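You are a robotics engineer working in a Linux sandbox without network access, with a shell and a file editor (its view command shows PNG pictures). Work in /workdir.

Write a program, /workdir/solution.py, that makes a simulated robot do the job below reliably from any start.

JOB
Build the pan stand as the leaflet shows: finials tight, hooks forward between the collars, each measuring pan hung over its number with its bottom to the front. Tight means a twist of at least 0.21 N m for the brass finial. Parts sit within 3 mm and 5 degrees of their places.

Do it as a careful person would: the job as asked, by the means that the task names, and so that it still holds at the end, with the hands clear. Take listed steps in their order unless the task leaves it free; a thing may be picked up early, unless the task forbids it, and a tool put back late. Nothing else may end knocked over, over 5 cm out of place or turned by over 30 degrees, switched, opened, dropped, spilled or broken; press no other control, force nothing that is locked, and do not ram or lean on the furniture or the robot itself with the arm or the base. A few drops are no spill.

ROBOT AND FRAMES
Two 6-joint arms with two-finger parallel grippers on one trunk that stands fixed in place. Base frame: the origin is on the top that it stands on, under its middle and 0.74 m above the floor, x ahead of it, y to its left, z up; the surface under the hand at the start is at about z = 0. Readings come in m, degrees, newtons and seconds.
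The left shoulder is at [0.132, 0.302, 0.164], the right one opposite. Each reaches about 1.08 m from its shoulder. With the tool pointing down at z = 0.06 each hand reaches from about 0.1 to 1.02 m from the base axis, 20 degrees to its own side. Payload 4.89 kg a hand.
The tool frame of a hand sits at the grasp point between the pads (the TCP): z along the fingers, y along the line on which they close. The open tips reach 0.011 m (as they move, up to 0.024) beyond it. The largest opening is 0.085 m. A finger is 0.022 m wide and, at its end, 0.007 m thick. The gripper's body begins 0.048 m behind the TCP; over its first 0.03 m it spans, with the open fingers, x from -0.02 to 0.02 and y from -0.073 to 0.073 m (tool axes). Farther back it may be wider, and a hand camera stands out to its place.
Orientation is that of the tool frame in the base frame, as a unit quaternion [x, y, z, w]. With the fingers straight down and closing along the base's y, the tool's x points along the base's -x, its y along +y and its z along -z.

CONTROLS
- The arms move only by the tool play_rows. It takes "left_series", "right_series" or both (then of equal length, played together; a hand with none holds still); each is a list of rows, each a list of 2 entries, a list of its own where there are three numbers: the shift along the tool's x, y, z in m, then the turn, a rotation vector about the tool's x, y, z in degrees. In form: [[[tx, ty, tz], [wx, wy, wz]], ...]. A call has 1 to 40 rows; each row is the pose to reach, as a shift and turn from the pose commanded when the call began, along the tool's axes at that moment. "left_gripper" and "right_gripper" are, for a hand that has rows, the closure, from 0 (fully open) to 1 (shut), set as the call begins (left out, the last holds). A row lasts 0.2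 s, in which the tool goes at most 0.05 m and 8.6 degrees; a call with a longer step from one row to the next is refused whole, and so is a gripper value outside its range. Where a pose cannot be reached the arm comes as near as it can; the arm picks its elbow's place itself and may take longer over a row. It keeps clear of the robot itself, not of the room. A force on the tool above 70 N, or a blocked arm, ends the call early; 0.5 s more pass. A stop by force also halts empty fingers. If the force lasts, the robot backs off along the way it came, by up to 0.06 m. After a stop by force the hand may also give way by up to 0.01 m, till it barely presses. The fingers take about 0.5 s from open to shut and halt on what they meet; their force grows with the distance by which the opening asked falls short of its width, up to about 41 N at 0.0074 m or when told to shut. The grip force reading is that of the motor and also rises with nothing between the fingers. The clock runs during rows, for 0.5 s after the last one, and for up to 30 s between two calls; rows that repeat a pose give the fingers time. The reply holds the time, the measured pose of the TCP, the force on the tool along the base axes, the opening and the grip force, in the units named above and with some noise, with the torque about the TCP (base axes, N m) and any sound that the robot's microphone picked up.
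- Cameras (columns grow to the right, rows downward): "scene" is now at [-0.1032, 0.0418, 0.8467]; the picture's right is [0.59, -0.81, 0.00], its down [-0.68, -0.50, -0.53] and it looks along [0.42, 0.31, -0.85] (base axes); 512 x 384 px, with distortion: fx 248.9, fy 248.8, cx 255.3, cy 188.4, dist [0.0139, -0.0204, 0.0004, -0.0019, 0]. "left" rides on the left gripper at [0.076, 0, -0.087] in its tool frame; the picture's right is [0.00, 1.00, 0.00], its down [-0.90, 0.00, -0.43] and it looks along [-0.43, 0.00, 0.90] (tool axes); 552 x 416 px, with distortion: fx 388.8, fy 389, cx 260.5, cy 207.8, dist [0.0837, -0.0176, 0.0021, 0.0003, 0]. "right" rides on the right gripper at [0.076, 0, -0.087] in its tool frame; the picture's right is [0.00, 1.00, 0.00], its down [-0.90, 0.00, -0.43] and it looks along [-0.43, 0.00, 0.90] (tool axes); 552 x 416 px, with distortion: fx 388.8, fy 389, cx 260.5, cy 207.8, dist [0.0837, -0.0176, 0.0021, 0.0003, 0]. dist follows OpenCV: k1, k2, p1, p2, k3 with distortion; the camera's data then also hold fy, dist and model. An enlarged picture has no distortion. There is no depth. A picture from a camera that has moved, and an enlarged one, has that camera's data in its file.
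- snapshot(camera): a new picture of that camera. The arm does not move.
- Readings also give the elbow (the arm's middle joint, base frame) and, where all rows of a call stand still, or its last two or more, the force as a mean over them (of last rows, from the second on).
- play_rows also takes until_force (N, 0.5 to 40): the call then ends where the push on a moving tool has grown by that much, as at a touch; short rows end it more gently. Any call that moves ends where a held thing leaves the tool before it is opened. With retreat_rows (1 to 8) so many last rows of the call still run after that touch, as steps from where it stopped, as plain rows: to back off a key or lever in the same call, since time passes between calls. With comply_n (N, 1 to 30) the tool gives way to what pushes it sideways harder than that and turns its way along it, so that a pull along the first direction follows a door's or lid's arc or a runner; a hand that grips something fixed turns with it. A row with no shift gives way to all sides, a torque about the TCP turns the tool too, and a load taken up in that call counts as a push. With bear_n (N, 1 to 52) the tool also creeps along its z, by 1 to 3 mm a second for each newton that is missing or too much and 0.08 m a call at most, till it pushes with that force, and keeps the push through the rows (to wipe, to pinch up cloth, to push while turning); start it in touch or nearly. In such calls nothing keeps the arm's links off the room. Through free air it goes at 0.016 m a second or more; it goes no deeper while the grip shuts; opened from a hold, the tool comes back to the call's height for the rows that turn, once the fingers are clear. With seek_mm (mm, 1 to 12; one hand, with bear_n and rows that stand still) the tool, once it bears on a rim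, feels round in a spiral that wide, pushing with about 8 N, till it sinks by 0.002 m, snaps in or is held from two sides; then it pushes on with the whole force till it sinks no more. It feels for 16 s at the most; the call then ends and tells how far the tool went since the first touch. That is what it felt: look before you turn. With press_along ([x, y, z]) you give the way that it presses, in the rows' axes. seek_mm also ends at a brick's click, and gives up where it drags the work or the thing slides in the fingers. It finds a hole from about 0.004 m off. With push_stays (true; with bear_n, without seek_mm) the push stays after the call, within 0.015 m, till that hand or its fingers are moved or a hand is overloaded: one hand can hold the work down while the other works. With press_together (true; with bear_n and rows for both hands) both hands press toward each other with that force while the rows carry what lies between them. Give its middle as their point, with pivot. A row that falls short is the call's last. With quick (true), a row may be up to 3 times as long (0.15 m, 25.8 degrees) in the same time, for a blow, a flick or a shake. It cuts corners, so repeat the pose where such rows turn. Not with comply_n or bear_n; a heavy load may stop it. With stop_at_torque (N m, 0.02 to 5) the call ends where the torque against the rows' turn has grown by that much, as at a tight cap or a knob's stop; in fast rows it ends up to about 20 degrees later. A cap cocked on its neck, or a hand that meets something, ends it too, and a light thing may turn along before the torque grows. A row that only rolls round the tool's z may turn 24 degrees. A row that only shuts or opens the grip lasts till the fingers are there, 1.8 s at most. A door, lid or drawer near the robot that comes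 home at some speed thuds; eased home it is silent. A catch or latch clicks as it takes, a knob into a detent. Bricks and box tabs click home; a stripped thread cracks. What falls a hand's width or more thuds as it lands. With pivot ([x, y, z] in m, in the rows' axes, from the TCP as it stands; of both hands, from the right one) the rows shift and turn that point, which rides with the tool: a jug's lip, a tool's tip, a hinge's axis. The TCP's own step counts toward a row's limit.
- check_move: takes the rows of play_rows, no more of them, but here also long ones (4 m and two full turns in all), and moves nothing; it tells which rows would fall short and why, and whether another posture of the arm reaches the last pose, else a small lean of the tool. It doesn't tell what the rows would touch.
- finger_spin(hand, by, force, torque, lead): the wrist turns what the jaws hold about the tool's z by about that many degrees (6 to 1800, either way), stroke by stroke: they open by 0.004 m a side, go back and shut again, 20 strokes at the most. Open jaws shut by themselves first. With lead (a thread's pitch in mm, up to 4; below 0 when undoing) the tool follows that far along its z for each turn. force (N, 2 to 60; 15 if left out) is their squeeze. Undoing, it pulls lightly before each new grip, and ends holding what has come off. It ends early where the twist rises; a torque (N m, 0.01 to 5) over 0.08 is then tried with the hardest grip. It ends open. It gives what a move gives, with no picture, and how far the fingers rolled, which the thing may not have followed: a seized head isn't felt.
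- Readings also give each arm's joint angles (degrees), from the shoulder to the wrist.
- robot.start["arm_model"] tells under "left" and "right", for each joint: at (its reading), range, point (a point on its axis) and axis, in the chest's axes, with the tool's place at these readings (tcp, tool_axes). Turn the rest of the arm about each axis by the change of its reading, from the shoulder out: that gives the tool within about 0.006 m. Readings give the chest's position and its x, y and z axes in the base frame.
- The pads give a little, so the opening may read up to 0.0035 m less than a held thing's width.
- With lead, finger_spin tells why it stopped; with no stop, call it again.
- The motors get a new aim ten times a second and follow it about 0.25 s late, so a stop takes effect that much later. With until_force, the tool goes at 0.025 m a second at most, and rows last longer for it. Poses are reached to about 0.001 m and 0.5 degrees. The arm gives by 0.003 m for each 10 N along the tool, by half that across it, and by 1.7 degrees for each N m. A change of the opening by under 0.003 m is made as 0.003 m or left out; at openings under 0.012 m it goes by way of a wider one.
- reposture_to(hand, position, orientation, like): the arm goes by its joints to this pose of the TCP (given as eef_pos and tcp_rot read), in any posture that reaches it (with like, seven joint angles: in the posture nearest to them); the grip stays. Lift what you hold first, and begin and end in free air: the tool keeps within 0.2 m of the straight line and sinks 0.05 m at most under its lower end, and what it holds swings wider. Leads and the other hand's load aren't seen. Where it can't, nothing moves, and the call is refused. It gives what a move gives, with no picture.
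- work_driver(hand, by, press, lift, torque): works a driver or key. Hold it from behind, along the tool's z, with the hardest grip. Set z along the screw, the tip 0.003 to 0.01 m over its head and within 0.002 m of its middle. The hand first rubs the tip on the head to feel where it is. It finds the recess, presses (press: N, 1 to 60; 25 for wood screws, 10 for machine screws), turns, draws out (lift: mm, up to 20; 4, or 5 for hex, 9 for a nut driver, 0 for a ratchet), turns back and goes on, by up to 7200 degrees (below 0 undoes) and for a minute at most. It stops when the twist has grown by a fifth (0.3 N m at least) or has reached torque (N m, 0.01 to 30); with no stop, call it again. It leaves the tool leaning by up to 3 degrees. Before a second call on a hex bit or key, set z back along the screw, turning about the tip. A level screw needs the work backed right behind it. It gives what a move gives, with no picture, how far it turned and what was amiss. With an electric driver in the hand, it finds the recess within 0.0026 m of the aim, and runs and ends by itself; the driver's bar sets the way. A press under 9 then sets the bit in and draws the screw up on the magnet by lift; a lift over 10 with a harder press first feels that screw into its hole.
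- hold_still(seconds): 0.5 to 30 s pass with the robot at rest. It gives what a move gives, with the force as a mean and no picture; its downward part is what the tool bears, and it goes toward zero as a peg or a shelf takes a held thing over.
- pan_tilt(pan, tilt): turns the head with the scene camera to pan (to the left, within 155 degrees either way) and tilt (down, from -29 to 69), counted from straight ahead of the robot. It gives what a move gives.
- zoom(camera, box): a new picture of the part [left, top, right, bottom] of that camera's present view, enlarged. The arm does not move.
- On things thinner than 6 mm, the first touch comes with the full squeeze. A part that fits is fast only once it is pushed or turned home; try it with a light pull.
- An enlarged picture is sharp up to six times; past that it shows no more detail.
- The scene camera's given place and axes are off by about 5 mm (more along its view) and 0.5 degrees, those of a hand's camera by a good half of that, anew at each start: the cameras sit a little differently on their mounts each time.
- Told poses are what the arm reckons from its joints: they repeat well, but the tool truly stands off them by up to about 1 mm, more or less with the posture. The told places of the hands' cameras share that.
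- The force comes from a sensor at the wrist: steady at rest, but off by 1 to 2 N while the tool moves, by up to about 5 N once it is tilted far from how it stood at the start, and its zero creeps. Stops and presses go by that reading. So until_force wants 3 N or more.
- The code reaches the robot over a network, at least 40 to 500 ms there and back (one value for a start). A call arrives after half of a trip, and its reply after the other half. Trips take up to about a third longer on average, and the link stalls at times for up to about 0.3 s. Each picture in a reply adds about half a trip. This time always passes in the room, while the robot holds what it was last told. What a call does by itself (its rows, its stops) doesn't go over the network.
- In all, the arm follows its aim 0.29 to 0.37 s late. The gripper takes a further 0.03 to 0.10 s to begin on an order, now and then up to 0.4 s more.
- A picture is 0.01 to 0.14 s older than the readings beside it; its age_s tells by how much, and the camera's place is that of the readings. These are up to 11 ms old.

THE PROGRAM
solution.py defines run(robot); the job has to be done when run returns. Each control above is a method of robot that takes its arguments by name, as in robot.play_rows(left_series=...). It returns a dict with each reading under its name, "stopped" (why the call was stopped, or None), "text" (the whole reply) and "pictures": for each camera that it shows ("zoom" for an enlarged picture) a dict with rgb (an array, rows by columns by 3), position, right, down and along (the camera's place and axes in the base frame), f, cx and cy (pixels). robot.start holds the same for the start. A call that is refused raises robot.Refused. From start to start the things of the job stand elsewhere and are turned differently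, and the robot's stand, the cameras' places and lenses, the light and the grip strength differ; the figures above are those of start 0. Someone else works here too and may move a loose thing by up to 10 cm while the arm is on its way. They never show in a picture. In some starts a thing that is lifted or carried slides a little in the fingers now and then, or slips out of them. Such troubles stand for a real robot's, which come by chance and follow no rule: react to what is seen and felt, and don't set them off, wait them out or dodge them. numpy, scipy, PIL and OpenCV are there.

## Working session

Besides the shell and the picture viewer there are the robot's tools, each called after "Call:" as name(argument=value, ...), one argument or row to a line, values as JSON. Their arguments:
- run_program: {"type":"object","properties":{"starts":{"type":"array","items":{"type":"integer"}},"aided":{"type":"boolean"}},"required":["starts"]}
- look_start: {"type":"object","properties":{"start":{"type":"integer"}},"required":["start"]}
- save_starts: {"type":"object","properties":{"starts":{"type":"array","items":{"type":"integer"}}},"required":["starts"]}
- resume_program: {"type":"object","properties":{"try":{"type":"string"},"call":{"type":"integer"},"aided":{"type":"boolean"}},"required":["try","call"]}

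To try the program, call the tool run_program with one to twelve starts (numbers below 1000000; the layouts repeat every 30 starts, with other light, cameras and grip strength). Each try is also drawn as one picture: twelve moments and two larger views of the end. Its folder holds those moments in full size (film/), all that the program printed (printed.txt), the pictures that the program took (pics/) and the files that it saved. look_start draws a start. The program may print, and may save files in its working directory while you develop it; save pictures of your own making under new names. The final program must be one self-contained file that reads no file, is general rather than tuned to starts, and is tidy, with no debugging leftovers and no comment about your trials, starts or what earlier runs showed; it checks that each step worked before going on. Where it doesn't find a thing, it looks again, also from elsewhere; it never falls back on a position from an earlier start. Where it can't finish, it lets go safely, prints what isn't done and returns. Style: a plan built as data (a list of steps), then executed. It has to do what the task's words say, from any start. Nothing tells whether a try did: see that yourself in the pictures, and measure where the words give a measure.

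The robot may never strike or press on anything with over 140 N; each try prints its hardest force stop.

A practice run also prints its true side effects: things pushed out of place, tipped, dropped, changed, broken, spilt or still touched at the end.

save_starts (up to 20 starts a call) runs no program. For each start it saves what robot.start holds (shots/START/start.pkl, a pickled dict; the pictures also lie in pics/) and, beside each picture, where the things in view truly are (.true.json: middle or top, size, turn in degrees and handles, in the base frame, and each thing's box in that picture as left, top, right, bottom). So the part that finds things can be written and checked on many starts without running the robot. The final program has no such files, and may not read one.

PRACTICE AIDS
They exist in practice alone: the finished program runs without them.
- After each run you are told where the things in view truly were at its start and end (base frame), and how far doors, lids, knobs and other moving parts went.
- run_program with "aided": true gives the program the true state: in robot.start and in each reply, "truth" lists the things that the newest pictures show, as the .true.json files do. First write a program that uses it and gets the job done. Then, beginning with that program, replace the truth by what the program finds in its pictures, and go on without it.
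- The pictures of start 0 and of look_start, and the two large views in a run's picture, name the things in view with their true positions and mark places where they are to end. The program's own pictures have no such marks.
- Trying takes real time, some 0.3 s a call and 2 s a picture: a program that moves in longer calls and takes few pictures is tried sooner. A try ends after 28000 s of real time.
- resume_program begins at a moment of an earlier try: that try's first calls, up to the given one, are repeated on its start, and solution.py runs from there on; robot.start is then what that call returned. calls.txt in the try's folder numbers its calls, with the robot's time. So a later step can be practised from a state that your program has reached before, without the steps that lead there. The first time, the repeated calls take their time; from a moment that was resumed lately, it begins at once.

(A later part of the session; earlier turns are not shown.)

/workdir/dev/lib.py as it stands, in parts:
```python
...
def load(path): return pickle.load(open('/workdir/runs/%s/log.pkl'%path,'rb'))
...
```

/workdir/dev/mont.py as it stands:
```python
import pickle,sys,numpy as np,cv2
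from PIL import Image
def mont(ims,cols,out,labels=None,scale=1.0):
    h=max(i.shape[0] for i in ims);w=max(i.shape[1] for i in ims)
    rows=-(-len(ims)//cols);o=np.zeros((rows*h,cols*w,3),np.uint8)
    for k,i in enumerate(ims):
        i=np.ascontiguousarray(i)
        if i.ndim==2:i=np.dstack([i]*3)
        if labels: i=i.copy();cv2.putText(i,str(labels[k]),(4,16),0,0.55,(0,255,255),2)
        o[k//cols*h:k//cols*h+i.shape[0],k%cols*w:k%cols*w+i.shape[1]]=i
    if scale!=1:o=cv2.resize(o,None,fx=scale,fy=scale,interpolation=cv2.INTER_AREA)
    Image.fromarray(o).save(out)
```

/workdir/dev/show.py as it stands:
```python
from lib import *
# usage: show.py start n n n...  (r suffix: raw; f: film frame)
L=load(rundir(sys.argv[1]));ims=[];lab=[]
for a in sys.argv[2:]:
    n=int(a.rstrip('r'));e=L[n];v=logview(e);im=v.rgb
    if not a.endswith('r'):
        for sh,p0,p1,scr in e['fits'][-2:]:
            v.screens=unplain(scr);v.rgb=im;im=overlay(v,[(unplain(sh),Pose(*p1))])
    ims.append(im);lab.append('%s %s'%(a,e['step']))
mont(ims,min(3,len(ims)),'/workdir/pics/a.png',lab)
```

View /workdir/pics/a.png

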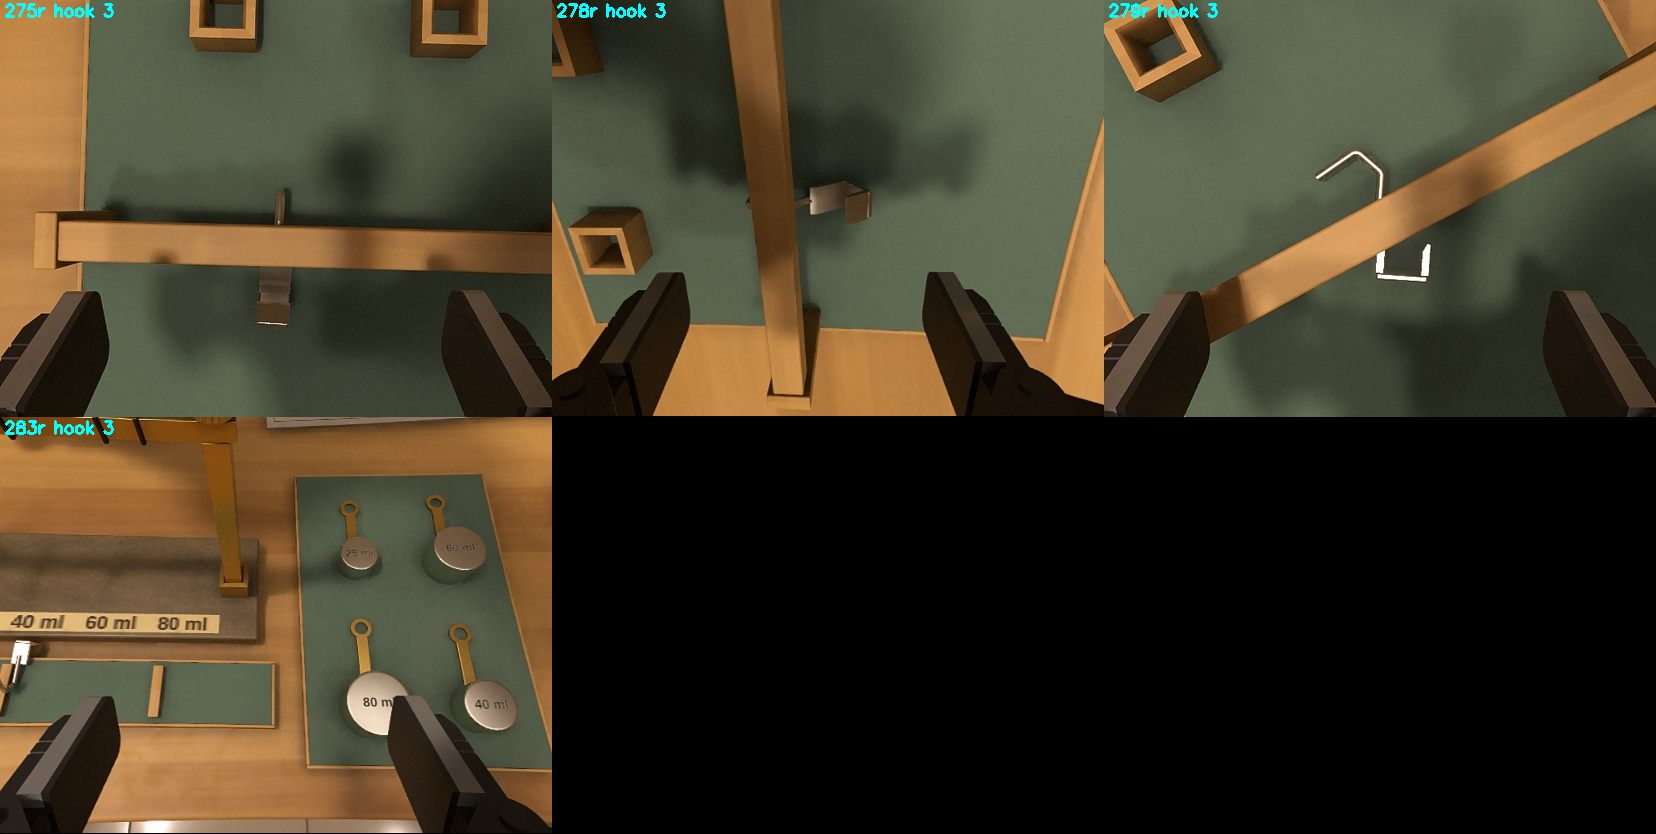

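```bash
cd /workdir/dev; cat dropstat.py | head -40; cat > /tmp/l.py <<'E'
import pickle,sys,numpy as np
log=pickle.load(open('/workdir/runs/048_start1006/log.pkl','rb'))
print(type(log), len(log))
for k in (list(log.keys())[:5] if isinstance(log,dict) else []): print(k,type(log[k]))
E
python3 /tmp/l.py; sed -n 205,215p ../runs/048_start1006/calls.txt | cut -c1-250; sed -n 90,104p ../runs/048_start1006/notes.txt | cut -c1-200
```

```text
# dev only: lets parts fall on their way, to practise the recovery
import pickle
_play0=Hand.play;ARM=[None];DICE=[None];FALLEN=set();SHARE={'post':0.17,'rail':0.2,'fini':0.3,'hook':0.2,'ml p':0.3}
def play(self,poses,opening=None,**o):
    if ARM[0] is not None and self.load is not None and len(poses)>8 and not o:
        if ARM[0]<len(poses)-2:
            k=int(ARM[0])+1;ARM[0]=None;rest=(poses[k:]+[poses[-1]]*8)[:8]
            _play0(self,poses[:k]);_play0(self,rest[:2],opening=min(self.opening+0.008,FULL_OPENING));_play0(self,rest[2:5],opening=0)
        else: ARM[0]=max(ARM[0]-len(poses),0)
    return _play0(self,poses,opening,**o)
Hand.play=play
_take0=Handler.take
def take(b,part,*a,**k):
    _take0(b,part,*a,**k);ARM[0]=None
    if DICE[0] is None: DICE[0]=np.random.default_rng(int(abs(b.hand.pose.p[0])*1e6))
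    if STEP[0] not in FALLEN:
        FALLEN.add(STEP[0])
        if DICE[0].uniform()<next(v for k,v in SHARE.items() if k in part.name): ARM[0]=DICE[0].uniform(0,65)
Handler.take=take
<class 'list'> 198
205 369.3 s snapshot
206 370.6 s play_rows
207 372.9 s play_rows
208 374.6 s play_rows
209 375.6 s play_rows
210 376.7 s play_rows
211 378.0 s play_rows
212 379.1 s play_rows
213 388.1 s play_rows
214 393.0 s play_rows
215 393.1 s snapshot
   #227 finger_spin | stops so far: 1, the hardest at 70 N fingers rolled: -960.0 strokes: 6
   refit finial 1 [79] 0.55  [-1.  -1.7  1.3] mm [0. 0. 0.] deg
finial 1: the finial 1 is not tight
== 15 finial 1 #230 t=625
   refit finial 1 [80] 0.77  [-0.1 -0.2  1.5] mm [0. 0. 0.] deg
   refit finial 1 [81] 0.71  [-0.1  0.   0.9] mm [0. 0. 0.] deg
   refit finial 1 [80, 81] 0.73  [-0.1 -0.  -0.1] mm [0. 0. 0.] deg
   #238 finger_spin | stops so far: 1, the hardest at 70 N fingers rolled: 924.0 strokes: 7 stopped: the twist at the wrist rose to the torque asked for
   spun [ 0.0008  0.     -0.0018] [ 1.2 -0.6  0.6]
   refit finial 1 [82] 0.74  [-0.2 -0.  -0.9] mm [0. 0. 0.] deg
== 16 finial 2 #241 t=714
   refit post 1 [83, 84] 0.68  [-0.1  0.  -0. ] mm [ 0.02  0.02 -0.13] deg
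   move left finial 2 [433.1 275.4  12. ] mm [0. 0. 0.] deg tool [436.  275.4  37.8] mm [-180.  -11.  180.] deg to [424.1 185.7  11.9] mm [0. 0. 0.] deg tool [427.  185.7  37.7] mm [-180.  -11.  180.]
   #257 play_rows | stops so far: 1, the hardest at 70 N stopped in row 9 (left hand): touch
   short -0.00037290760838722126 [ 0.3 -0.4  1. ]
```

```bash
cd /workdir; grep -v -E "refit|change \[|#[0-9]+ (play|finger)" runs/048_start1022/notes.txt | sed -n '/== 18/,$p' | cut -c1-250 | awk '!seen[$0]++' | head -90
```

```text
== 18 hook 1 #386 t=1116
   inspect 128 [] [0. 0. 0.] mm [0. 0. 0.] deg
hook 1: what was held has slipped out of the fingers
   SLIP hook 4 hand [476.9 404.  131.5] mm [  90.11  -27.56 -179.78] deg part [476.8 409.7 115.9] mm [ 0.22  0.2  -0.44] deg from [386.7 254.5  75. ] mm [ 0.3   0.38 -0.01] deg
== 18 hook 1 #399 t=1140
   changes 129 TRUE(401 112 49 t0) TRUE(401 160 49 t0) TRUE(401 208 49 t0) TRUE(412 315 7 t90)
   study hook 4 [410. 318.  14.] [135, 136, 137] 0.63 [384.  311.5   6.5] mm [-53.81  -0.05  90.81] deg up [ 0.    1.   -0.01] mid [411. 316.   7.] TRUE(412 315 7 t90)
hook 1: there is no room to take the hook 4
== 18 hook 1 #424 t=1230
   changes 138 TRUE(401 112 49 t0) TRUE(401 160 49 t0) TRUE(401 208 49 t0) TRUE(412 315 7 t90)
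   study hook 4 [411. 316.   7.] [144, 145, 146] 0.67 [383.9 311.6   6.6] mm [-53.54  -0.16  91.11] deg up [ 0.    1.   -0.02] mid [410. 316.   7.] TRUE(412 315 7 t90)
== 18 hook 1 #451 t=1311
   changes 147 TRUE(401 112 49 t0) TRUE(401 160 49 t0) TRUE(401 208 49 t0) TRUE(412 315 7 t90)
   study hook 4 [410. 316.   7.] [153, 154, 155] 0.67 [383.8 311.7   6.5] mm [-54.13  -0.18  90.25] deg up [ 0.  1. -0.] mid [410. 316.   7.] TRUE(412 315 7 t90)
== 18 hook 1 #478 t=1394
   changes 156 TRUE(401 112 49 t0) TRUE(401 160 49 t0) TRUE(401 208 49 t0) TRUE(412 315 7 t90)
   study hook 4 [410. 316.   7.] [162, 163, 164] 0.67 [384.1 311.6   6.5] mm [-53.63  -0.15  90.95] deg up [ 0.    1.   -0.02] mid [411. 316.   7.] TRUE(412 315 7 t90)
== 18 hook 1 #502 t=1470
   changes 165 TRUE(401 112 49 t0) TRUE(401 160 49 t0) TRUE(401 208 49 t0) TRUE(412 315 7 t90)
   study hook 4 [411. 316.   7.] [171, 172, 173] 0.66 [384.  311.3   6.8] mm [-53.45  -0.14  91.11] deg up [ 0.    1.   -0.02] mid [411. 316.   7.] TRUE(412 315 7 t90)
== 18 hook 1 #529 t=1549
   changes 174 TRUE(401 112 49 t0) TRUE(401 160 49 t0) TRUE(401 208 49 t0) TRUE(412 315 7 t90)
   study hook 4 [411. 316.   7.] [180, 181, 182] 0.66 [384.  311.6   6.4] mm [-53.65   0.04  91.19] deg up [-0.    1.   -0.02] mid [411. 316.   7.] TRUE(412 315 7 t90)
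== 18 hook 1 #556 t=1628
   changes 183 TRUE(401 112 49 t0) TRUE(401 160 49 t0) TRUE(401 208 49 t0) TRUE(412 315 7 t90)
   study hook 4 [411. 316.   7.] [189, 190, 191] 0.67 [384.1 311.6   6.7] mm [-53.58  -0.01  91.07] deg up [ 0.    1.   -0.02] mid [411. 316.   7.] TRUE(412 315 7 t90)
== 19 hook 2 #580 t=1707
   inspect 197 [] [0. 0. 0.] mm [0. 0. 0.] deg
   short 0.001063488774577126 [-2.1  0.8 -0.5]
== 20 hook 3 #605 t=1750
   inspect 201 [] [0. 0. 0.] mm [0. 0. 0.] deg
hook 3: what was held has slipped out of the fingers
   SLIP hook 2 hand [356.  562.2 288.4] mm [  97.18  -34.95 -179.88] deg part [355.  569.8 273.6] mm [ 7.25  0.1  -0.05] deg from [386.9 159.4  75. ] mm [ 0.37  0.02 -0.04] deg
== 20 hook 3 #620 t=1782
   changes 202 TRUE(401 112 49 t0) TRUE(281 506 28 t90) TRUE(412 315 7 t90)
   study hook 2 [300. 512.  31.] [208, 209, 210] 0.50 [312.2 510.8  27.5] mm [-110.07    0.54  -88.61] deg up [-0.01 -1.    0.02] mid [285. 508.  27.] TRUE(281 506 28 t90)
   sweep left hook 2 [312.2 510.8  27.5] mm [-110.07    0.54  -88.61] deg tool [325.3 540.4  45.5] mm [ 150.28  -58.52 -154.04] deg by [-0.0085 -0.0319  0.    ]
   swept [-0.0088 -0.0321  0.0007] [-0.4  2.3 -2.2] [-0.08  0.23  0.37]
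   study hook 2 [277. 476.  28.] [212, 213, 214] 0.54 [283.8 476.4  29.2] mm [-143.54   22.32  -65.5 ] deg up [-0.38 -0.84  0.38] mid [265. 490.  15.] TRUE(260 490 14 t70)
hook 3: there is no room to take the hook 2
== 20 hook 3 #661 t=1944
   changes 215 TRUE(401 112 49 t0) TRUE(260 490 14 t70) TRUE(412 315 7 t90)
   study hook 2 [265. 484.  16.] [221, 222, 223] 0.52 [282.9 475.8  27.8] mm [-145.16   21.6   -68.87] deg up [-0.37 -0.87  0.34] mid [263. 490.  15.] TRUE(260 490 14 t70)
== 20 hook 3 #686 t=2050
   changes 224 TRUE(401 112 49 t0) TRUE(260 490 14 t70) TRUE(412 315 7 t90)
   study hook 2 [263. 490.  15.] [230, 231, 232] 0.55 [283.1 475.9  27.7] mm [-144.44   22.48  -69.23] deg up [-0.38 -0.86  0.33] mid [263. 490.  15.] TRUE(260 490 14 t70)
== 20 hook 3 #710 t=2143
   changes 233 TRUE(401 112 49 t0) TRUE(260 490 14 t70) TRUE(412 315 7 t90)
   study hook 2 [263. 490.  15.] [239, 240, 241] 0.54 [282.8 475.7  27.6] mm [-144.71   21.44  -68.68] deg up [-0.37 -0.87  0.34] mid [263. 489.  15.] TRUE(260 490 14 t70)
== 20 hook 3 #732 t=2249
   changes 242 TRUE(401 112 49 t0) TRUE(260 490 14 t70) TRUE(412 315 7 t90)
   study hook 2 [263. 489.  15.] [248, 249, 250] 0.56 [283.4 476.2  28.3] mm [-144.06   21.8   -68.78] deg up [-0.37 -0.87  0.34] mid [264. 490.  16.] TRUE(260 490 14 t70)
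== 20 hook 3 #754 t=2340
   changes 251 TRUE(401 112 49 t0) TRUE(260 490 14 t70) TRUE(412 315 7 t90)
   study hook 2 [264. 490.  16.] [257, 258, 259] 0.55 [282.9 475.9  28. ] mm [-144.82   22.08  -68.96] deg up [-0.38 -0.86  0.33] mid [263. 490.  15.] TRUE(260 490 14 t70)
== 20 hook 3 #776 t=2431
   changes 260 TRUE(401 112 49 t0) TRUE(260 490 14 t70) TRUE(412 315 7 t90)
   study hook 2 [263. 490.  15.] [266, 267, 268] 0.57 [283.  476.1  28.2] mm [-144.86   22.37  -69.22] deg up [-0.38 -0.86  0.33] mid [263. 490.  16.] TRUE(260 490 14 t70)
== 21 hook 4 #798 t=2521
   inspect 274 [] [0. 0. 0.] mm [0. 0. 0.] deg
   short 0.0013514427661957262 [-1.   1.8 -1.7]
== 22 finding the pans #823 t=2567
== 23 looking round #823 t=2567
== 24 25 ml pan #837 t=2589
   changes 283 TRUE(260 490 14 t70) TRUE(412 315 7 t90)
   study hook 4 [411. 316.   7.] [289, 290, 291] 0.67 [384.1 311.7   6.6] mm [-53.51  -0.1   91.34] deg up [ 0.    1.   -0.02] mid [411. 316.   7.] TRUE(412 315 7 t90)
25 ml pan: there is no room to take the hook 4
== 24 25 ml pan #862 t=2663
   changes 292 TRUE(260 490 14 t70) TRUE(412 315 7 t90)
   study hook 4 [411. 316.   7.] [298, 299, 300] 0.67 [384.1 311.7   6.5] mm [-53.59  -0.2   91.06] deg up [ 0.    1.   -0.02] mid [411. 316.   7.] TRUE(412 315 7 t90)
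== 24 25 ml pan #887 t=2737
   changes 301 TRUE(260 490 14 t70) TRUE(412 315 7 t90)
   study hook 4 [411. 316.   7.] [307, 308, 309] 0.67 [383.8 311.6   6.5] mm [-53.97   0.17  90.24] deg up [-0.  1. -0.] mid [410. 316.   7.] TRUE(412 315 7 t90)
== 24 25 ml pan #911 t=2810
   changes 310 TRUE(260 490 14 t70) TRUE(412 315 7 t90)
   study hook 4 [410. 316.   7.] [316, 317, 318] 0.65 [383.7 311.7   6.7] mm [-54.17   0.33  90.59] deg up [-0.01  1.   -0.01] mid [410. 316.   7.] TRUE(412 315 7 t90)
== 24 25 ml pan #933 t=2883
   changes 319 TRUE(260 490 14 t70) TRUE(412 315 7 t90)
   study hook 4 [410. 316.   7.] [325, 326, 327] 0.68 [383.9 311.6   6.4] mm [-54.19  -0.1   90.29] deg up [ 0.    1.   -0.01] mid [411. 316.   7.] TRUE(412 315 7 t90)
== 24 25 ml pan #955 t=2956
   changes 328 TRUE(260 490 14 t70) TRUE(412 315 7 t90)
   study hook 4 [411. 316.   7.] [334, 335, 336] 0.68 [383.9 311.5   6.6] mm [-53.72   0.02  90.54] deg up [-0.    1.   -0.01] mid [411. 316.   7.] TRUE(412 315 7 t90)
== 24 25 ml pan #977 t=3029
   changes 337 TRUE(260 490 14 t70) TRUE(412 315 7 t90)
   study hook 4 [411. 316.   7.] [343, 344, 345] 0.68 [383.9 311.7   6.7] mm [-54.15   0.14  90.08] deg up [-0.  1. -0.] mid [411. 316.   7.] TRUE(412 315 7 t90)
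== 24 25 ml pan #999 t=3102
   changes 346 TRUE(260 490 14 t70) TRUE(412 315 7 t90)
   study hook 4 [411. 316.   7.] [352, 353, 354] 0.67 [384.  311.6   6.7] mm [-53.61  -0.3   90.99] deg up [ 0.01  1.   -0.02] mid [411. 316.   7.] TRUE(412 315 7 t90)
== 25 40 ml pan #1021 t=3174
   seen [ -0. -35.   8.] mm [-1.65 -0.09 -0.6 ] deg
```

```bash
cd /workdir/dev; python3 show.py 048_start1022 135r 136r 137r 212r 213r 141r 2>&1 | tail -3; cat lib.py | head -70; cat debug.py | head -120
```

```text
import sys,pickle,glob,time,os
sys.path.insert(0,'/workdir/dev')
from mont import mont
for f in sorted(glob.glob('/workdir/src/[0-9]*.py')): exec(compile(open(f).read(),f,'exec'))
np.set_printoptions(precision=3,suppress=True,linewidth=200)
def pic(r): return list(r['pictures'].values())[0]
def overlay(view,items,scale=1,crop=None):
    im=cv2.resize(view.rgb,None,fx=scale,fy=scale,interpolation=cv2.INTER_CUBIC).copy()
    allp=[]
    for shape,pose in items:
        pts,px,n,_=view.edges(shape,pose)
        if not len(px): continue
        w=agreement(view,shape,pose)[:,1]**2
        allp.append(px)
        for p,ww in zip(px,w):
            q=np.round((p+0.5)*scale-0.5).astype(int)
            cv2.rectangle(im,tuple(q-(scale>1)*0),tuple(q+1),(0,255,255) if ww>0.15 else (255,0,255),-1)
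    if crop and allp:
        c=(np.vstack(allp).min(0)+np.vstack(allp).max(0))/2*scale
        w,h=crop; x=int(np.clip(c[0]-w/2,0,max(im.shape[1]-w,0)));y=int(np.clip(c[1]-h/2,0,max(im.shape[0]-h,0)))
        im=im[y:y+h,x:x+w]
    return im
def matches(view, shape, pose, blur):
    rows, pixels, normals,_ = view.edges(shape, pose)
    if not len(rows):
        return rows, pixels, normals, np.zeros(0)
    offsets, clear = view.steps(pixels, normals, 2.5 * blur)
    weight = clear ** 2 * np.exp(-0.5 * (offsets / blur) ** 2)
    best = np.arange(len(rows)), weight.argmax(1)
    return rows, pixels + offsets[best][:, None] * normals, normals, weight[best]
def dimfit(groups,par,free,blurs=(5,3,2,1.5,1,1,1),prior=3.0):
    """groups: list of (views, maker(par)->(shape,pose)); par: dict; free: names. Fits by re-matching edges."""
    par=dict(par);p0=dict(par)
    for blur in blurs:
        rows=[];res=[];W=[]
        for views,maker in groups:
            shape,pose=maker(par)
            for v in views:
                eye=pose.inv()@v.pose.p
                def allpts(shape,pose,like=None):
                    eye=pose.inv()@v.pose.p
                    r=[s.edges(eye,step) for s in shape if s.drawn]
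                    return r
                pts,tgt,nrm,w=matches(v,shape,pose,blur);pts=pts[:,:3]
                if not len(pts): continue
                # attach each point to its solid, in normalised solid coordinates
                step=4*min(np.linalg.norm(s.pose.p-eye) for s in shape)/v.f[0]
                own=np.zeros(len(pts),int);bd=np.full(len(pts),9.)
                for k,s in enumerate(shape):
                    if not s.drawn: continue
                    e=s.edges(eye,step)[:,:3]
                    if not len(e): continue
                    d=np.linalg.norm(pts[:,None]-e[None],axis=2).min(1);own[d<bd]=k;bd=np.minimum(bd,d)
                loc=np.array([(shape[k].pose.inv()@p)/np.maximum(shape[k].half,1e-9) for k,p in zip(own,pts)])
                def miss(pp):
                    sh,po=maker(pp);P=np.zeros_like(pts)
                    for k in set(own): P[own==k]=sh[k].pose@(loc[own==k]*sh[k].half)
                    return ((v.project(po@P)-tgt)*nrm).sum(1)
                m=miss(par);J=np.stack([(miss({**par,n:par[n]+0.01})-m)/0.01 for n in free],1)
                rows.append(J);res.append(m);W.append(w)
        J=np.vstack(rows);m=np.concatenate(res);w=np.concatenate(W);st=np.zeros(len(free))
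        cur=np.array([par[n]-p0[n] for n in free])
        for _ in range(5):
            t=w/(1+((m+J@st)/(0.5*blur))**2)/(0.5*blur)**2*0.25
            Hm=(J.T*t)@J+np.eye(len(free))/prior**2
            st=-np.linalg.solve(Hm,(J.T*t)@m+cur/prior**2)
        for n,s in zip(free,st): par[n]+=s
    sd=np.sqrt(np.diag(np.linalg.inv(Hm)))
    return par,dict(zip(free,sd))
def show(par,sd): print('  '.join('%s=%.2f(%.2f)'%(n,par[n],sd[n]) for n in sd))


# ---- dev only
import pickle,time,traceback
import warnings;warnings.filterwarnings('ignore',message='Gimbal')
Pose.__repr__=lambda self:'%s mm %s deg' % (np.round(self.p * 1000, 1), np.round(Rotation.from_matrix(self.R).as_euler('ZYX', degrees=True), 2))
np.set_printoptions(precision=4,suppress=True,linewidth=200)
T0=[time.time()];CAP=[3600];READ={};LAST=[None];LOG=[];STEP=[''];NCALL=[0];TRUTH={}
_fit,_score,_look=fit,Part.score,Bench.look
def _plain(shape): return [(s.kind,s.pose.p,s.pose.R,s.half,s.drawn) for s in shape]
def look(self,at=None):
    v=_look(self,at);v.n=len(LOG);LAST[0]=v
    LOG.append(dict(truth=TRUTH.get('now'),step=STEP[0],call=NCALL[0],rgb=cv2.imencode('.png',v.rgb)[1],pose=(v.pose.p,v.pose.R),tool=(v.tool.p,v.tool.R),f=v.f,centre=v.centre,dist=v.dist,opening=self.hand.opening,fits=[],held=self.held and self.held.name,grip=self.grip and (self.grip.p.copy(),self.grip.R),
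      parts={n:(p.pose.p,p.pose.R) for n,p in self.parts.items() if p.pose is not None}))
    return v
Bench.look=look
def fit(views,shape,pose,*a,**k):
    out=_fit(views,shape,pose,*a,**k)
    for v in views:
        if hasattr(v,'n') and len(LOG[v.n]['fits'])<12: LOG[v.n]['fits'].append((_plain(shape),(pose.p,pose.R),(out.p,out.R),_plain(v.screens)))
    return out
_refit,_spot=Bench.refit,Bench.spot
def refit(self,part,views,*a,**k):
    before=part.pose;S=[]
    def sc(s,vs,p): r=_score(s,vs,p);S.append((r,p));return r
    Part.score=sc;ok=_refit(self,part,views,*a,**k);Part.score=_score
    print('   refit',part.name,[v.n for v in views],'%.2f'%S[0][0],'' if ok else 'FAILED',before.inv()@S[0][1]);return ok
def spot(self,part,views,*a,**k):
    S=[]
    def sc(s,vs,p): r=_score(s,vs,p);S.append(r);return r
    Part.score=sc;ok=_spot(self,part,views,*a,**k);Part.score=_score
    print('   spot',part.name,[v.n for v in views],np.round(sorted(S)[::-1][:3],2),part.pose if ok else 'FAILED');return ok
Bench.refit,Bench.spot=refit,spot
def true_of(part,entries,point=None):
    key={'hook':'saddle','fini':'finial','post':'post','rail':'brass rail'}.get(part.name[:4],'measuring')
    T={tuple(t['centre']):t for e in entries for t in e['truth'] or [] if key in t['name'] and (t['centre'][2]<0.1 or key=='post') and (point is None or np.linalg.norm(t['centre']-point)<0.1)}
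    return ' '.join('TRUE(%.0f %.0f %.0f t%s)'%(*np.array(c)*1000,t['tilt']) for c,t in T.items())
_changes=Finder.changes
def changes(self,part):
    n=len(LOG);r=_changes(self,part);print('   changes',n,true_of(part,LOG[n:]));return r
Finder.changes=changes
_gone=Handler.gone
def gone(self,part):
    r=_gone(self,part)
    if r: print('   GONE',part.name,len(LOG)-1)
    if STEP[0].startswith('check'):
        sh,p0,p1,scr=LOG[-1]['fits'][-1];v=LAST[0];print('   check',part.name,len(agreement(v,part.shape,Pose(*p1))),'%.2f'%support([v],part.shape,Pose(*p1)))
    return r
Handler.gone=gone
_study=Finder.study
def study(self,part,point):
    n=len(LOG);t=time.time();s,p=_study(self,part,point)
    for e in LOG[n:] if p else (): e['fits']=[(_plain(part.shape),(p.p,p.R),(p.p,p.R),[])];e['study']=(part.name,point)
    print('   study',part.name,np.round(point*1000),list(range(n,len(LOG))),'%.2f'%s,p,'up',p and np.round(p.R[2],2),'mid',p and np.round(p@part.middle*1000),true_of(part,LOG[n:],point));return s,p
Finder.study=study
_inspect=Handler.inspect
def inspect(self,*a,**k):
    before=self.grip;S=[]
    def sc(s,vs,p): r=_score(s,vs,p);S.append(r);return r
    Part.score=sc
    try: return _inspect(self,*a,**k)
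    finally:
        Part.score=_score;print('   inspect',len(LOG)-1,np.round(S,2),self.grip and before.inv()@self.grip)
Handler.inspect=inspect
class Spy:
    def __init__(s,r): s.r=r;s.start=r.start;s.Refused=r.Refused;s.clock=0
    def __getattr__(s,n):
        def call(**k):
            if time.time()-T0[0]>CAP[0]: print('   TIME CAP');raise SystemExit
            NCALL[0]+=1;r=getattr(s.r,n)(**k);s.clock=r.get('clock',s.clock);TRUTH['now']=r.get('truth') or [];READ.update({k:v for k,v in r.items() if k.startswith(('left_','right_'))})
            t=r['text'].split('clock')[0].strip() if n not in('snapshot','zoom') else ''
            if r.get('stopped') or n in('finger_spin',) or 'seek_mm' in k or any(w in r['text'] for w in('leant','out of reach','sound','heard','click','thud')): print('   #%d %s'%(NCALL[0],n),'|',brief(r['text']))
            return r
        return call
def brief(t):
    return ' '.join(l for l in t.split('\n') if not l.startswith(('left_','right_','chest','head','clock','left joints','right joints')))[:500].replace('the force on the tool changed by as much as was asked; the commanded pose now lies on the row\'s line, as far along as the tool got','touch')
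PARKED={'right_eef_pos':[0.48,-0.45,0.33],'right_tcp_rot':[0,1,0,0],'right_joint angles':[-22.6,-12.6,0,103.6,91,90,-22.6],'right_opening':0.0853,'right_wrist_force':[0,0,0],'right_torque':[0,0,0]}
_run=run;_execute=globals().get('execute')
def run(robot):
    t0=time.time();spy=Spy(robot)
    if RESUME: spy.start={'left_torque':[0,0,0],**PARKED,**RESUME['start'],**RESUME['reply'],'pictures':{'left':RESUME['lens']}}
    START[0]=spy.start;READ.update({k:v for k,v in spy.start.items() if k.startswith(('left_','right_'))})
    import sys,io
    out=sys.stdout;sys.stdout=buf=io.StringIO()
    try: _run(spy)
    except Exception: print(traceback.format_exc())
    sys.stdout=out;open('notes.txt','w').write(buf.getvalue());print(STEP[0],'|',buf.getvalue().strip().split('\n')[-1][:200])
    print('END clock %.0f real %.0f calls %d pics %d'%(spy.clock,time.time()-t0,NCALL[0],len(LOG)))
    pickle.dump(LOG,open('log.pkl','wb'))
def _state(b):
    P=lambda p:None if p is None else (p.p,p.R)
    d={k:P(v) for k,v in vars(b).items() if isinstance(v,Pose)}
    other={k:v for k,v in vars(b).items() if isinstance(v,(int,float,str,bool,np.floating))}
    return dict(poses=d,other=other,parts={n:P(p.pose) for n,p in b.parts.items()},bases={n:p.base and p.base.name for n,p in b.parts.items()},origins={n:P(p.origin) for n,p in b.parts.items()},before=[LOG[v.n] for v in b.before] if KEEP[0] else [],fixtures=_plain(b.fixtures),aim=P(b.hand.aim),held=b.held and b.held.name,
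      start={k:v for k,v in START[0].items() if k in('arm_model','chest position')},lens={k:(np.zeros((416,552,3),np.uint8) if k=='rgb' else v) for k,v in START[0]['pictures']['left'].items()},
      reply=dict(READ),call=NCALL[0])
_forget=Handler.forget;STOP=[False];KEEP=[False]
def forget(b):
    print('   SLIP',b.held.name,'hand',b.hand.pose,'part',b.hand.pose@b.grip,'from',b.held.origin)
    _forget(b);KEEP[0]=True;STATES[100+len([k for k in STATES if k>99])]=dict(_state(b),index=INDEX[0],name='slip');KEEP[0]=False;pickle.dump(STATES,open('states.pkl','wb'))
    if STOP[0]: raise SystemExit
Handler.forget=forget;INDEX=[0]
START=[None];RESUME=None;UNTIL=None;STATES={}
def execute(b,plan):
    first=0
    if RESUME:
        first=RESUME['index'];NCALL[0]=RESUME['call']
        for k,v in RESUME['poses'].items(): setattr(b,k,Pose(*v))
        for k,v in RESUME['other'].items(): setattr(b,k,v)
        for k,v in RESUME['parts'].items(): b.parts[k].pose=v and Pose(*v)
        for k,v in RESUME['bases'].items():
            if v: b.parts[k].rest(b.parts[v],b.parts[v].pose.inv()@b.parts[k].pose)
        for k,v in RESUME.get('origins',{}).items(): b.parts[k].origin=v and Pose(*v)
        for e in RESUME.get('before',[]):
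            R=e['pose'][1];v=View(dict(rgb=cv2.imdecode(e['rgb'],1),position=e['pose'][0],right=R[:,0],down=R[:,1],along=R[:,2],f=e['f'][0],fy=e['f'][1],cx=e['centre'][0],cy=e['centre'][1],dist=e['dist']));v.tool=Pose(*e['tool']);v.n=len(LOG);LOG.append(e);b.before.append(v)
        b.fixtures=[Solid(k,Pose(p,R),h,d) for k,p,R,h,d in RESUME['fixtures']];b.hand.aim=Pose(*RESUME['aim']);b.idle=b.other.solids()
        if RESUME['held']: b.hold(b.parts[RESUME['held']],b.grip)
    def wrapped(index,name,step):
        def f(*args):
            if index not in STATES: STATES[index]=dict(_state(b),index=index,name=name);pickle.dump(STATES,open('states.pkl','wb'))
```

View /workdir/pics/a.png

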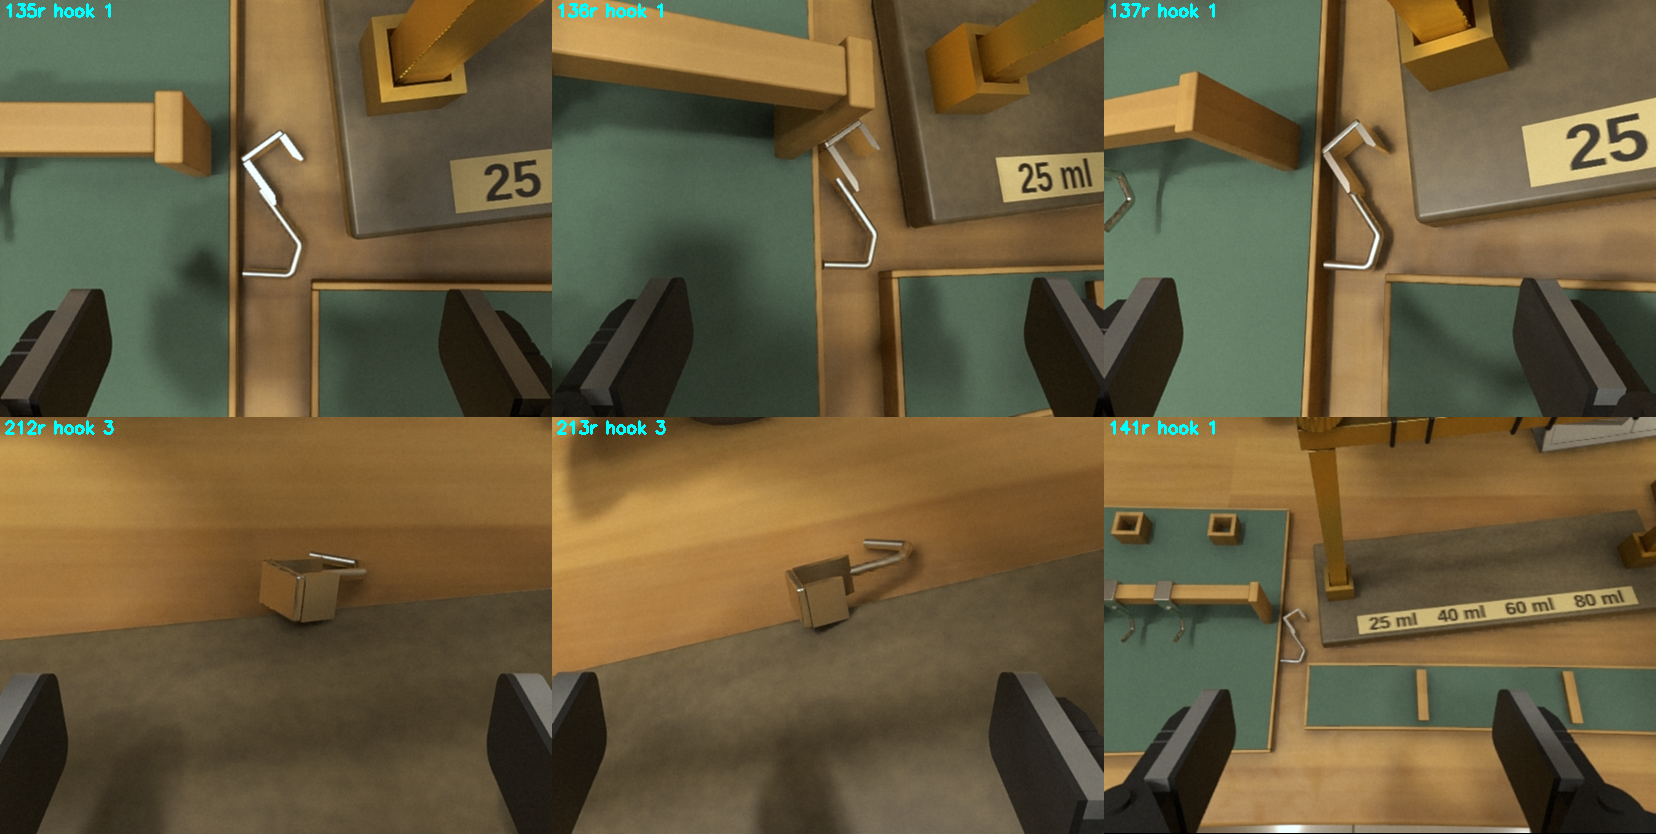

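```bash
cd /workdir; sed -n 250,272p runs/048_start1028/notes.txt | grep -v refit | cut -c1-260; cd dev; python3 show.py 048_start1028 244 245 246 247 248 249 2>&1 | tail -3; cat ../src/40_vision.py | sed -n 1,140p
```

```text
   move left hook 3 [421.  421.4  27.9] mm [164.18  77.4   77.02] deg tool [439.2 420.2  40.6] mm [-35.11  31.95 137.89] deg to [388.2  34.3  75. ] mm [-1.83  0.    0.  ] deg tool [377.7  18.6  81.7] mm [ -68.98   28.33 -138.41] deg 0.024644674881198998 [388.2
   GONE hook 3 234
   study hook 3 [417. 398.  15.] [235, 236, 237] 0.43 [420.7 415.   27. ] mm [151.93  76.34  64.83] deg up [-0.97  0.21  0.1 ] mid [417. 392.  13.] TRUE(448 359 22 t79)
   change [0.5017 0.2898 0.0252] 52.9
   change [0.4394 0.2539 0.0133] 47.3
   change [0.4483 0.4962 0.0164] 52.5
   change [0.4956 0.3661 0.0252] 46.1
   changes 238 TRUE(392 35 24 t127) TRUE(448 359 22 t79)
   study hook 3 [502. 290.  25.] [244, 245, 246] 0.35 [505.4 270.   16.7] mm [ 117.47   66.49 -153.8 ] deg up [-0.92 -0.18 -0.36] mid [503. 297.  14.] TRUE(448 359 22 t79)
   study hook 3 [439. 254.  13.] [247, 248, 249] 0.46 [420.  306.4  36.6] mm [-73.89 -46.71 -22.99] deg up [ 0.73 -0.27  0.63] mid [418. 280.  30.] 
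   move left hook 3 [420.  306.4  36.6] mm [-73.89 -46.71 -22.99] deg tool [428.7 280.5  38.6] mm [-177.95  -32.59  169.9 ] deg to [388.2  34.3  75. ] mm [-1.83  0.    0.  ] deg tool [408.7  42.   58.4] mm [-77.06  -9.09 120.93] deg 0.06020797289396147 [388.2 
   study hook 3 [418. 280.  30.] [251, 252, 253] 0.47 [420.4 313.3  33.5] mm [-76.25 -48.51 -21.56] deg up [ 0.75 -0.24  0.62] mid [418. 287.  28.] TRUE(448 359 22 t79)
   move left hook 3 [420.4 313.3  33.5] mm [-76.25 -48.51 -21.56] deg tool [424.2 288.4  39.3] mm [-28.59  32.96 172.69] deg to [388.2  34.3  75. ] mm [-1.83  0.    0.  ] deg tool [410.   36.7  59.3] mm [ 104.26    9.86 -120.71] deg 0.06020797289396147 [388.2 
   study hook 3 [418. 287.  28.] [255, 256, 257] 0.45 [419.8 315.   32.2] mm [-76.42 -51.13 -20.81] deg up [ 0.78 -0.22  0.59] mid [417. 289.  27.] TRUE(448 359 22 t79)
hook 3: the fingers did not get round the hook 3


# ---------------------------------------------------------------- pictures

class View:
    """A picture, its camera's pose, and the solids that stand in the way.

    With a twin, only those edges count that the twin has at the same pixels."""

    def __init__(self, picture, pose=None, screens=()):
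        axes = Rotation.from_matrix(np.array([picture[k] for k in ('right', 'down', 'along')]).T).as_matrix()
        self.pose, self.screens = pose or Pose(picture['position'], axes), list(screens)
        self.f = np.array([picture['f'], picture.get('fy', picture['f'])])
        self.centre = np.array([picture['cx'], picture['cy']])
        self.dist = np.array(picture.get('dist', np.zeros(5)), float)
        self.rgb, self.twin = np.asarray(picture['rgb']), None
        self.size = np.array(self.rgb.shape[1::-1])
        smooth = cv2.GaussianBlur(self.rgb.astype(np.float32), (0, 0), 0.7)
        self.slopes = [cv2.Scharr(smooth, -1, *d, scale=1 / 32) for d in ((1, 0), (0, 1))]
        self.grain = max(float(np.median(np.linalg.norm(self.slopes[0], axis=2))), 0.7)

    def project(self, points, pose=None):
        """Pixels of points; those far outside the picture all land off it."""
        seen = (pose or self.pose).inv() @ points
        xy = seen[..., :2] / np.maximum(seen[..., 2:], 1e-4)
        x, y = np.moveaxis(np.clip(xy, -1.1, 1.1), -1, 0)
        (k1, k2, p1, p2, k3), r2 = self.dist, x * x + y * y
        gain = 1 + r2 * (k1 + r2 * (k2 + r2 * k3))
        bent = np.stack([x * gain + 2 * p1 * x * y + p2 * (r2 + 2 * x * x),
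                         y * gain + 2 * p2 * x * y + p1 * (r2 + 2 * y * y)], -1)
        return bent * self.f + self.centre

    def news(self, old):
        """How clearly (0 to 1) each pixel shows an edge that an older picture from about the same pose lacks."""
        corners = self.pose @ (0.42 * np.array([[x, y, 1] for x in (-0.5, 0.5) for y in (-0.4, 0.4)]))
        warp = cv2.getPerspectiveTransform(*(view.project(corners).astype(np.float32) for view in (old, self)))
        now, then = (np.linalg.norm(np.dstack(view.slopes), axis=2) for view in (self, old))
        then = cv2.warpPerspective(cv2.dilate(then, np.ones((3, 3))), warp, self.size.tolist(), borderValue=255)
        gain = np.maximum(now - 1.3 * then - 2 * self.grain, 0)
        return gain / (gain + 4 * self.grain)

    def bare(self, bodies):
        """A mask of the pixels that are clear of some bodies, each given by points round it."""
        mask = np.ones(self.size[::-1], np.float32)
        for points in bodies:
            pixels = self.project(points)
            if self.inside(pixels).any():
                cv2.fillConvexPoly(mask, cv2.convexHull(pixels.astype(np.int32)), 0)
        return cv2.erode(mask, np.ones((11, 11)))

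    def inside(self, pixels, margin=3):
        return np.all((pixels >= margin) & (pixels <= self.size - 1 - margin), axis=-1)

    def sample(self, image, pixels):
        return cv2.remap(image, pixels.astype(np.float32), None, cv2.INTER_LINEAR, borderMode=cv2.BORDER_REPLICATE)

    def edges(self, shape, pose):
        """The rows of the shape's outline that are in view, their pixels, the normals there,
        and by how many pixels an edge may lie off them and still count as met."""
        eye = pose.inv() @ self.pose.p
        far = max(leeway(shape, eye), 0.05)
        rows = outline(shape, eye, 4 * far / self.f[0])
        points = pose @ rows[:, :3]
        pixels = self.project(points)
        along = self.project(points + 1e-4 * rows[:, 3:6] @ pose.R.T) - pixels
        length, scale = np.linalg.norm(along, axis=1), self.f[0] / np.linalg.norm(points - self.pose.p, axis=1)
        keep = self.inside(pixels) & (length > 5e-6 * scale)
        for screen in self.screens:
            keep &= ~screen.hides(points, self.pose.p)
        normals = along[keep, ::-1] * [1, -1] / length[keep, None]
        return rows[keep], pixels[keep], normals, np.maximum(0.00025 * scale[keep], 1)

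    def steps(self, pixels, normals, reach):
        """Offsets along the normals at which the picture has a like edge, and how clear each is (0 to 1)."""
        offsets = np.arange(-np.ceil(reach) - 1, np.ceil(reach) + 1.5)
        at = pixels[:, None] + offsets[:, None] * normals[:, None]
        gx, gy = (self.sample(slope, at) for slope in self.slopes)
        nx, ny = normals[:, 0, None, None], normals[:, 1, None, None]
        across, along = np.linalg.norm(gx * nx + gy * ny, axis=2), np.linalg.norm(gx * ny - gy * nx, axis=2)
        a, b, c = across[:, :-2], across[:, 1:-1], across[:, 2:]
        peak = (b > a) & (b >= c) & self.inside(at[:, 1:-1], 1)
        strength = np.maximum(b - 1.5 * along[:, 1:-1] - self.grain, 0) * peak
        clear = (strength / (strength + 4 * self.grain)).astype(np.float32)
        if self.twin:
            clear = np.minimum(clear, cv2.dilate(self.twin.steps(pixels, normals, reach)[1], np.ones((1, 3))))
        return offsets[1:-1] + peak * (a - c) / np.minimum(2 * (a + c - 2 * b), -1e-6), clear


def agreement(view, shape, pose):
    """For each visible point of a shape's outline, the number of its solid and how well (0 to 1) an edge meets it."""
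    rows, pixels, normals, leeway = view.edges(shape, pose)
    if not len(rows):
        return np.zeros((0, 2))
    offsets, clear = view.steps(pixels, normals, 3 * leeway.max())
    return np.c_[rows[:, 6], (clear * np.exp(-0.25 * (offsets / leeway[:, None]) ** 2)).max(1)]


def support(views, shape, pose):
    """How well (0 to 1) the pictures bear out a shape at a pose; a piece that is amiss counts heavily."""
    piece, met = np.vstack([agreement(view, shape, pose) for view in views]).T
    if len(piece) < 15:
        return 0.0
    count = np.bincount(piece.astype(int))
    share = np.bincount(piece.astype(int), met) / np.maximum(count, 1)
    return float(np.exp(np.average(np.log(share + 0.02), weights=np.sqrt(count))))


def settle(starts, slope, offsets, clear, blurs):
    """Draws several states onto the nearest edges and returns the one that meets most.

    slope says how each outline point moves with the state, offsets and clear what edges lie across it."""
    states, slope, offsets, clear = (np.array(a, np.float32) for a in (starts, slope, offsets, clear))
    products = (slope[:, :, None] * slope[:, None]).reshape(len(slope), -1)
    for k, blur in enumerate(blurs):
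        miss = offsets - (states @ slope.T)[..., None]
        weight = clear ** 2 * np.exp(-0.5 * np.minimum((miss / blur) ** 2, 60))
        best = weight.argmax(2)[..., None]
        miss, weight = (np.take_along_axis(a, best, 2)[..., 0] for a in (miss, weight))
        merit = np.sqrt(weight).sum(1) - 0.002 * len(slope) * (states ** 2).sum(1)
        keep = np.argsort(-merit)[:max(len(states) * 2 // 3, 1) if k else None]
        states, miss, weight = states[keep], miss[keep], weight[keep]
        trust = weight / (blur ** 2 + 4 * miss ** 2)
        normal = (trust @ products).reshape(-1, *states.shape[1:] * 2) + np.eye(states.shape[1], dtype=np.float32)
        states = states + np.linalg.solve(normal, ((trust * miss) @ slope - states)[..., None])[..., 0]
    return states[0]


def fit(views, shape, guess, slack, mount_slack=None, spreads=(1, 0.3, 0, 0), frame=None):
    """The pose near a guess at which a shape's edges lie on those in the pictures.

    slack says how far it may be off (mm, degrees) along and about the base's axes, or those of a frame.
    With mount_slack the cameras' poses get one shared correction too, which is left in the views."""
    pose = frame or Pose(guess.p)
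    local = pose.inv() @ guess
    shape = [solid.placed(local) for solid in shape]
    slack = np.r_[slack, np.zeros(6) if mount_slack is None else mount_slack]
    ways, cameras = np.diag(slack)[slack > 0], [view.pose for view in views]
    state, dice = np.zeros(len(ways)), np.random.default_rng(0)
    for spread in spreads:
        found = []
```

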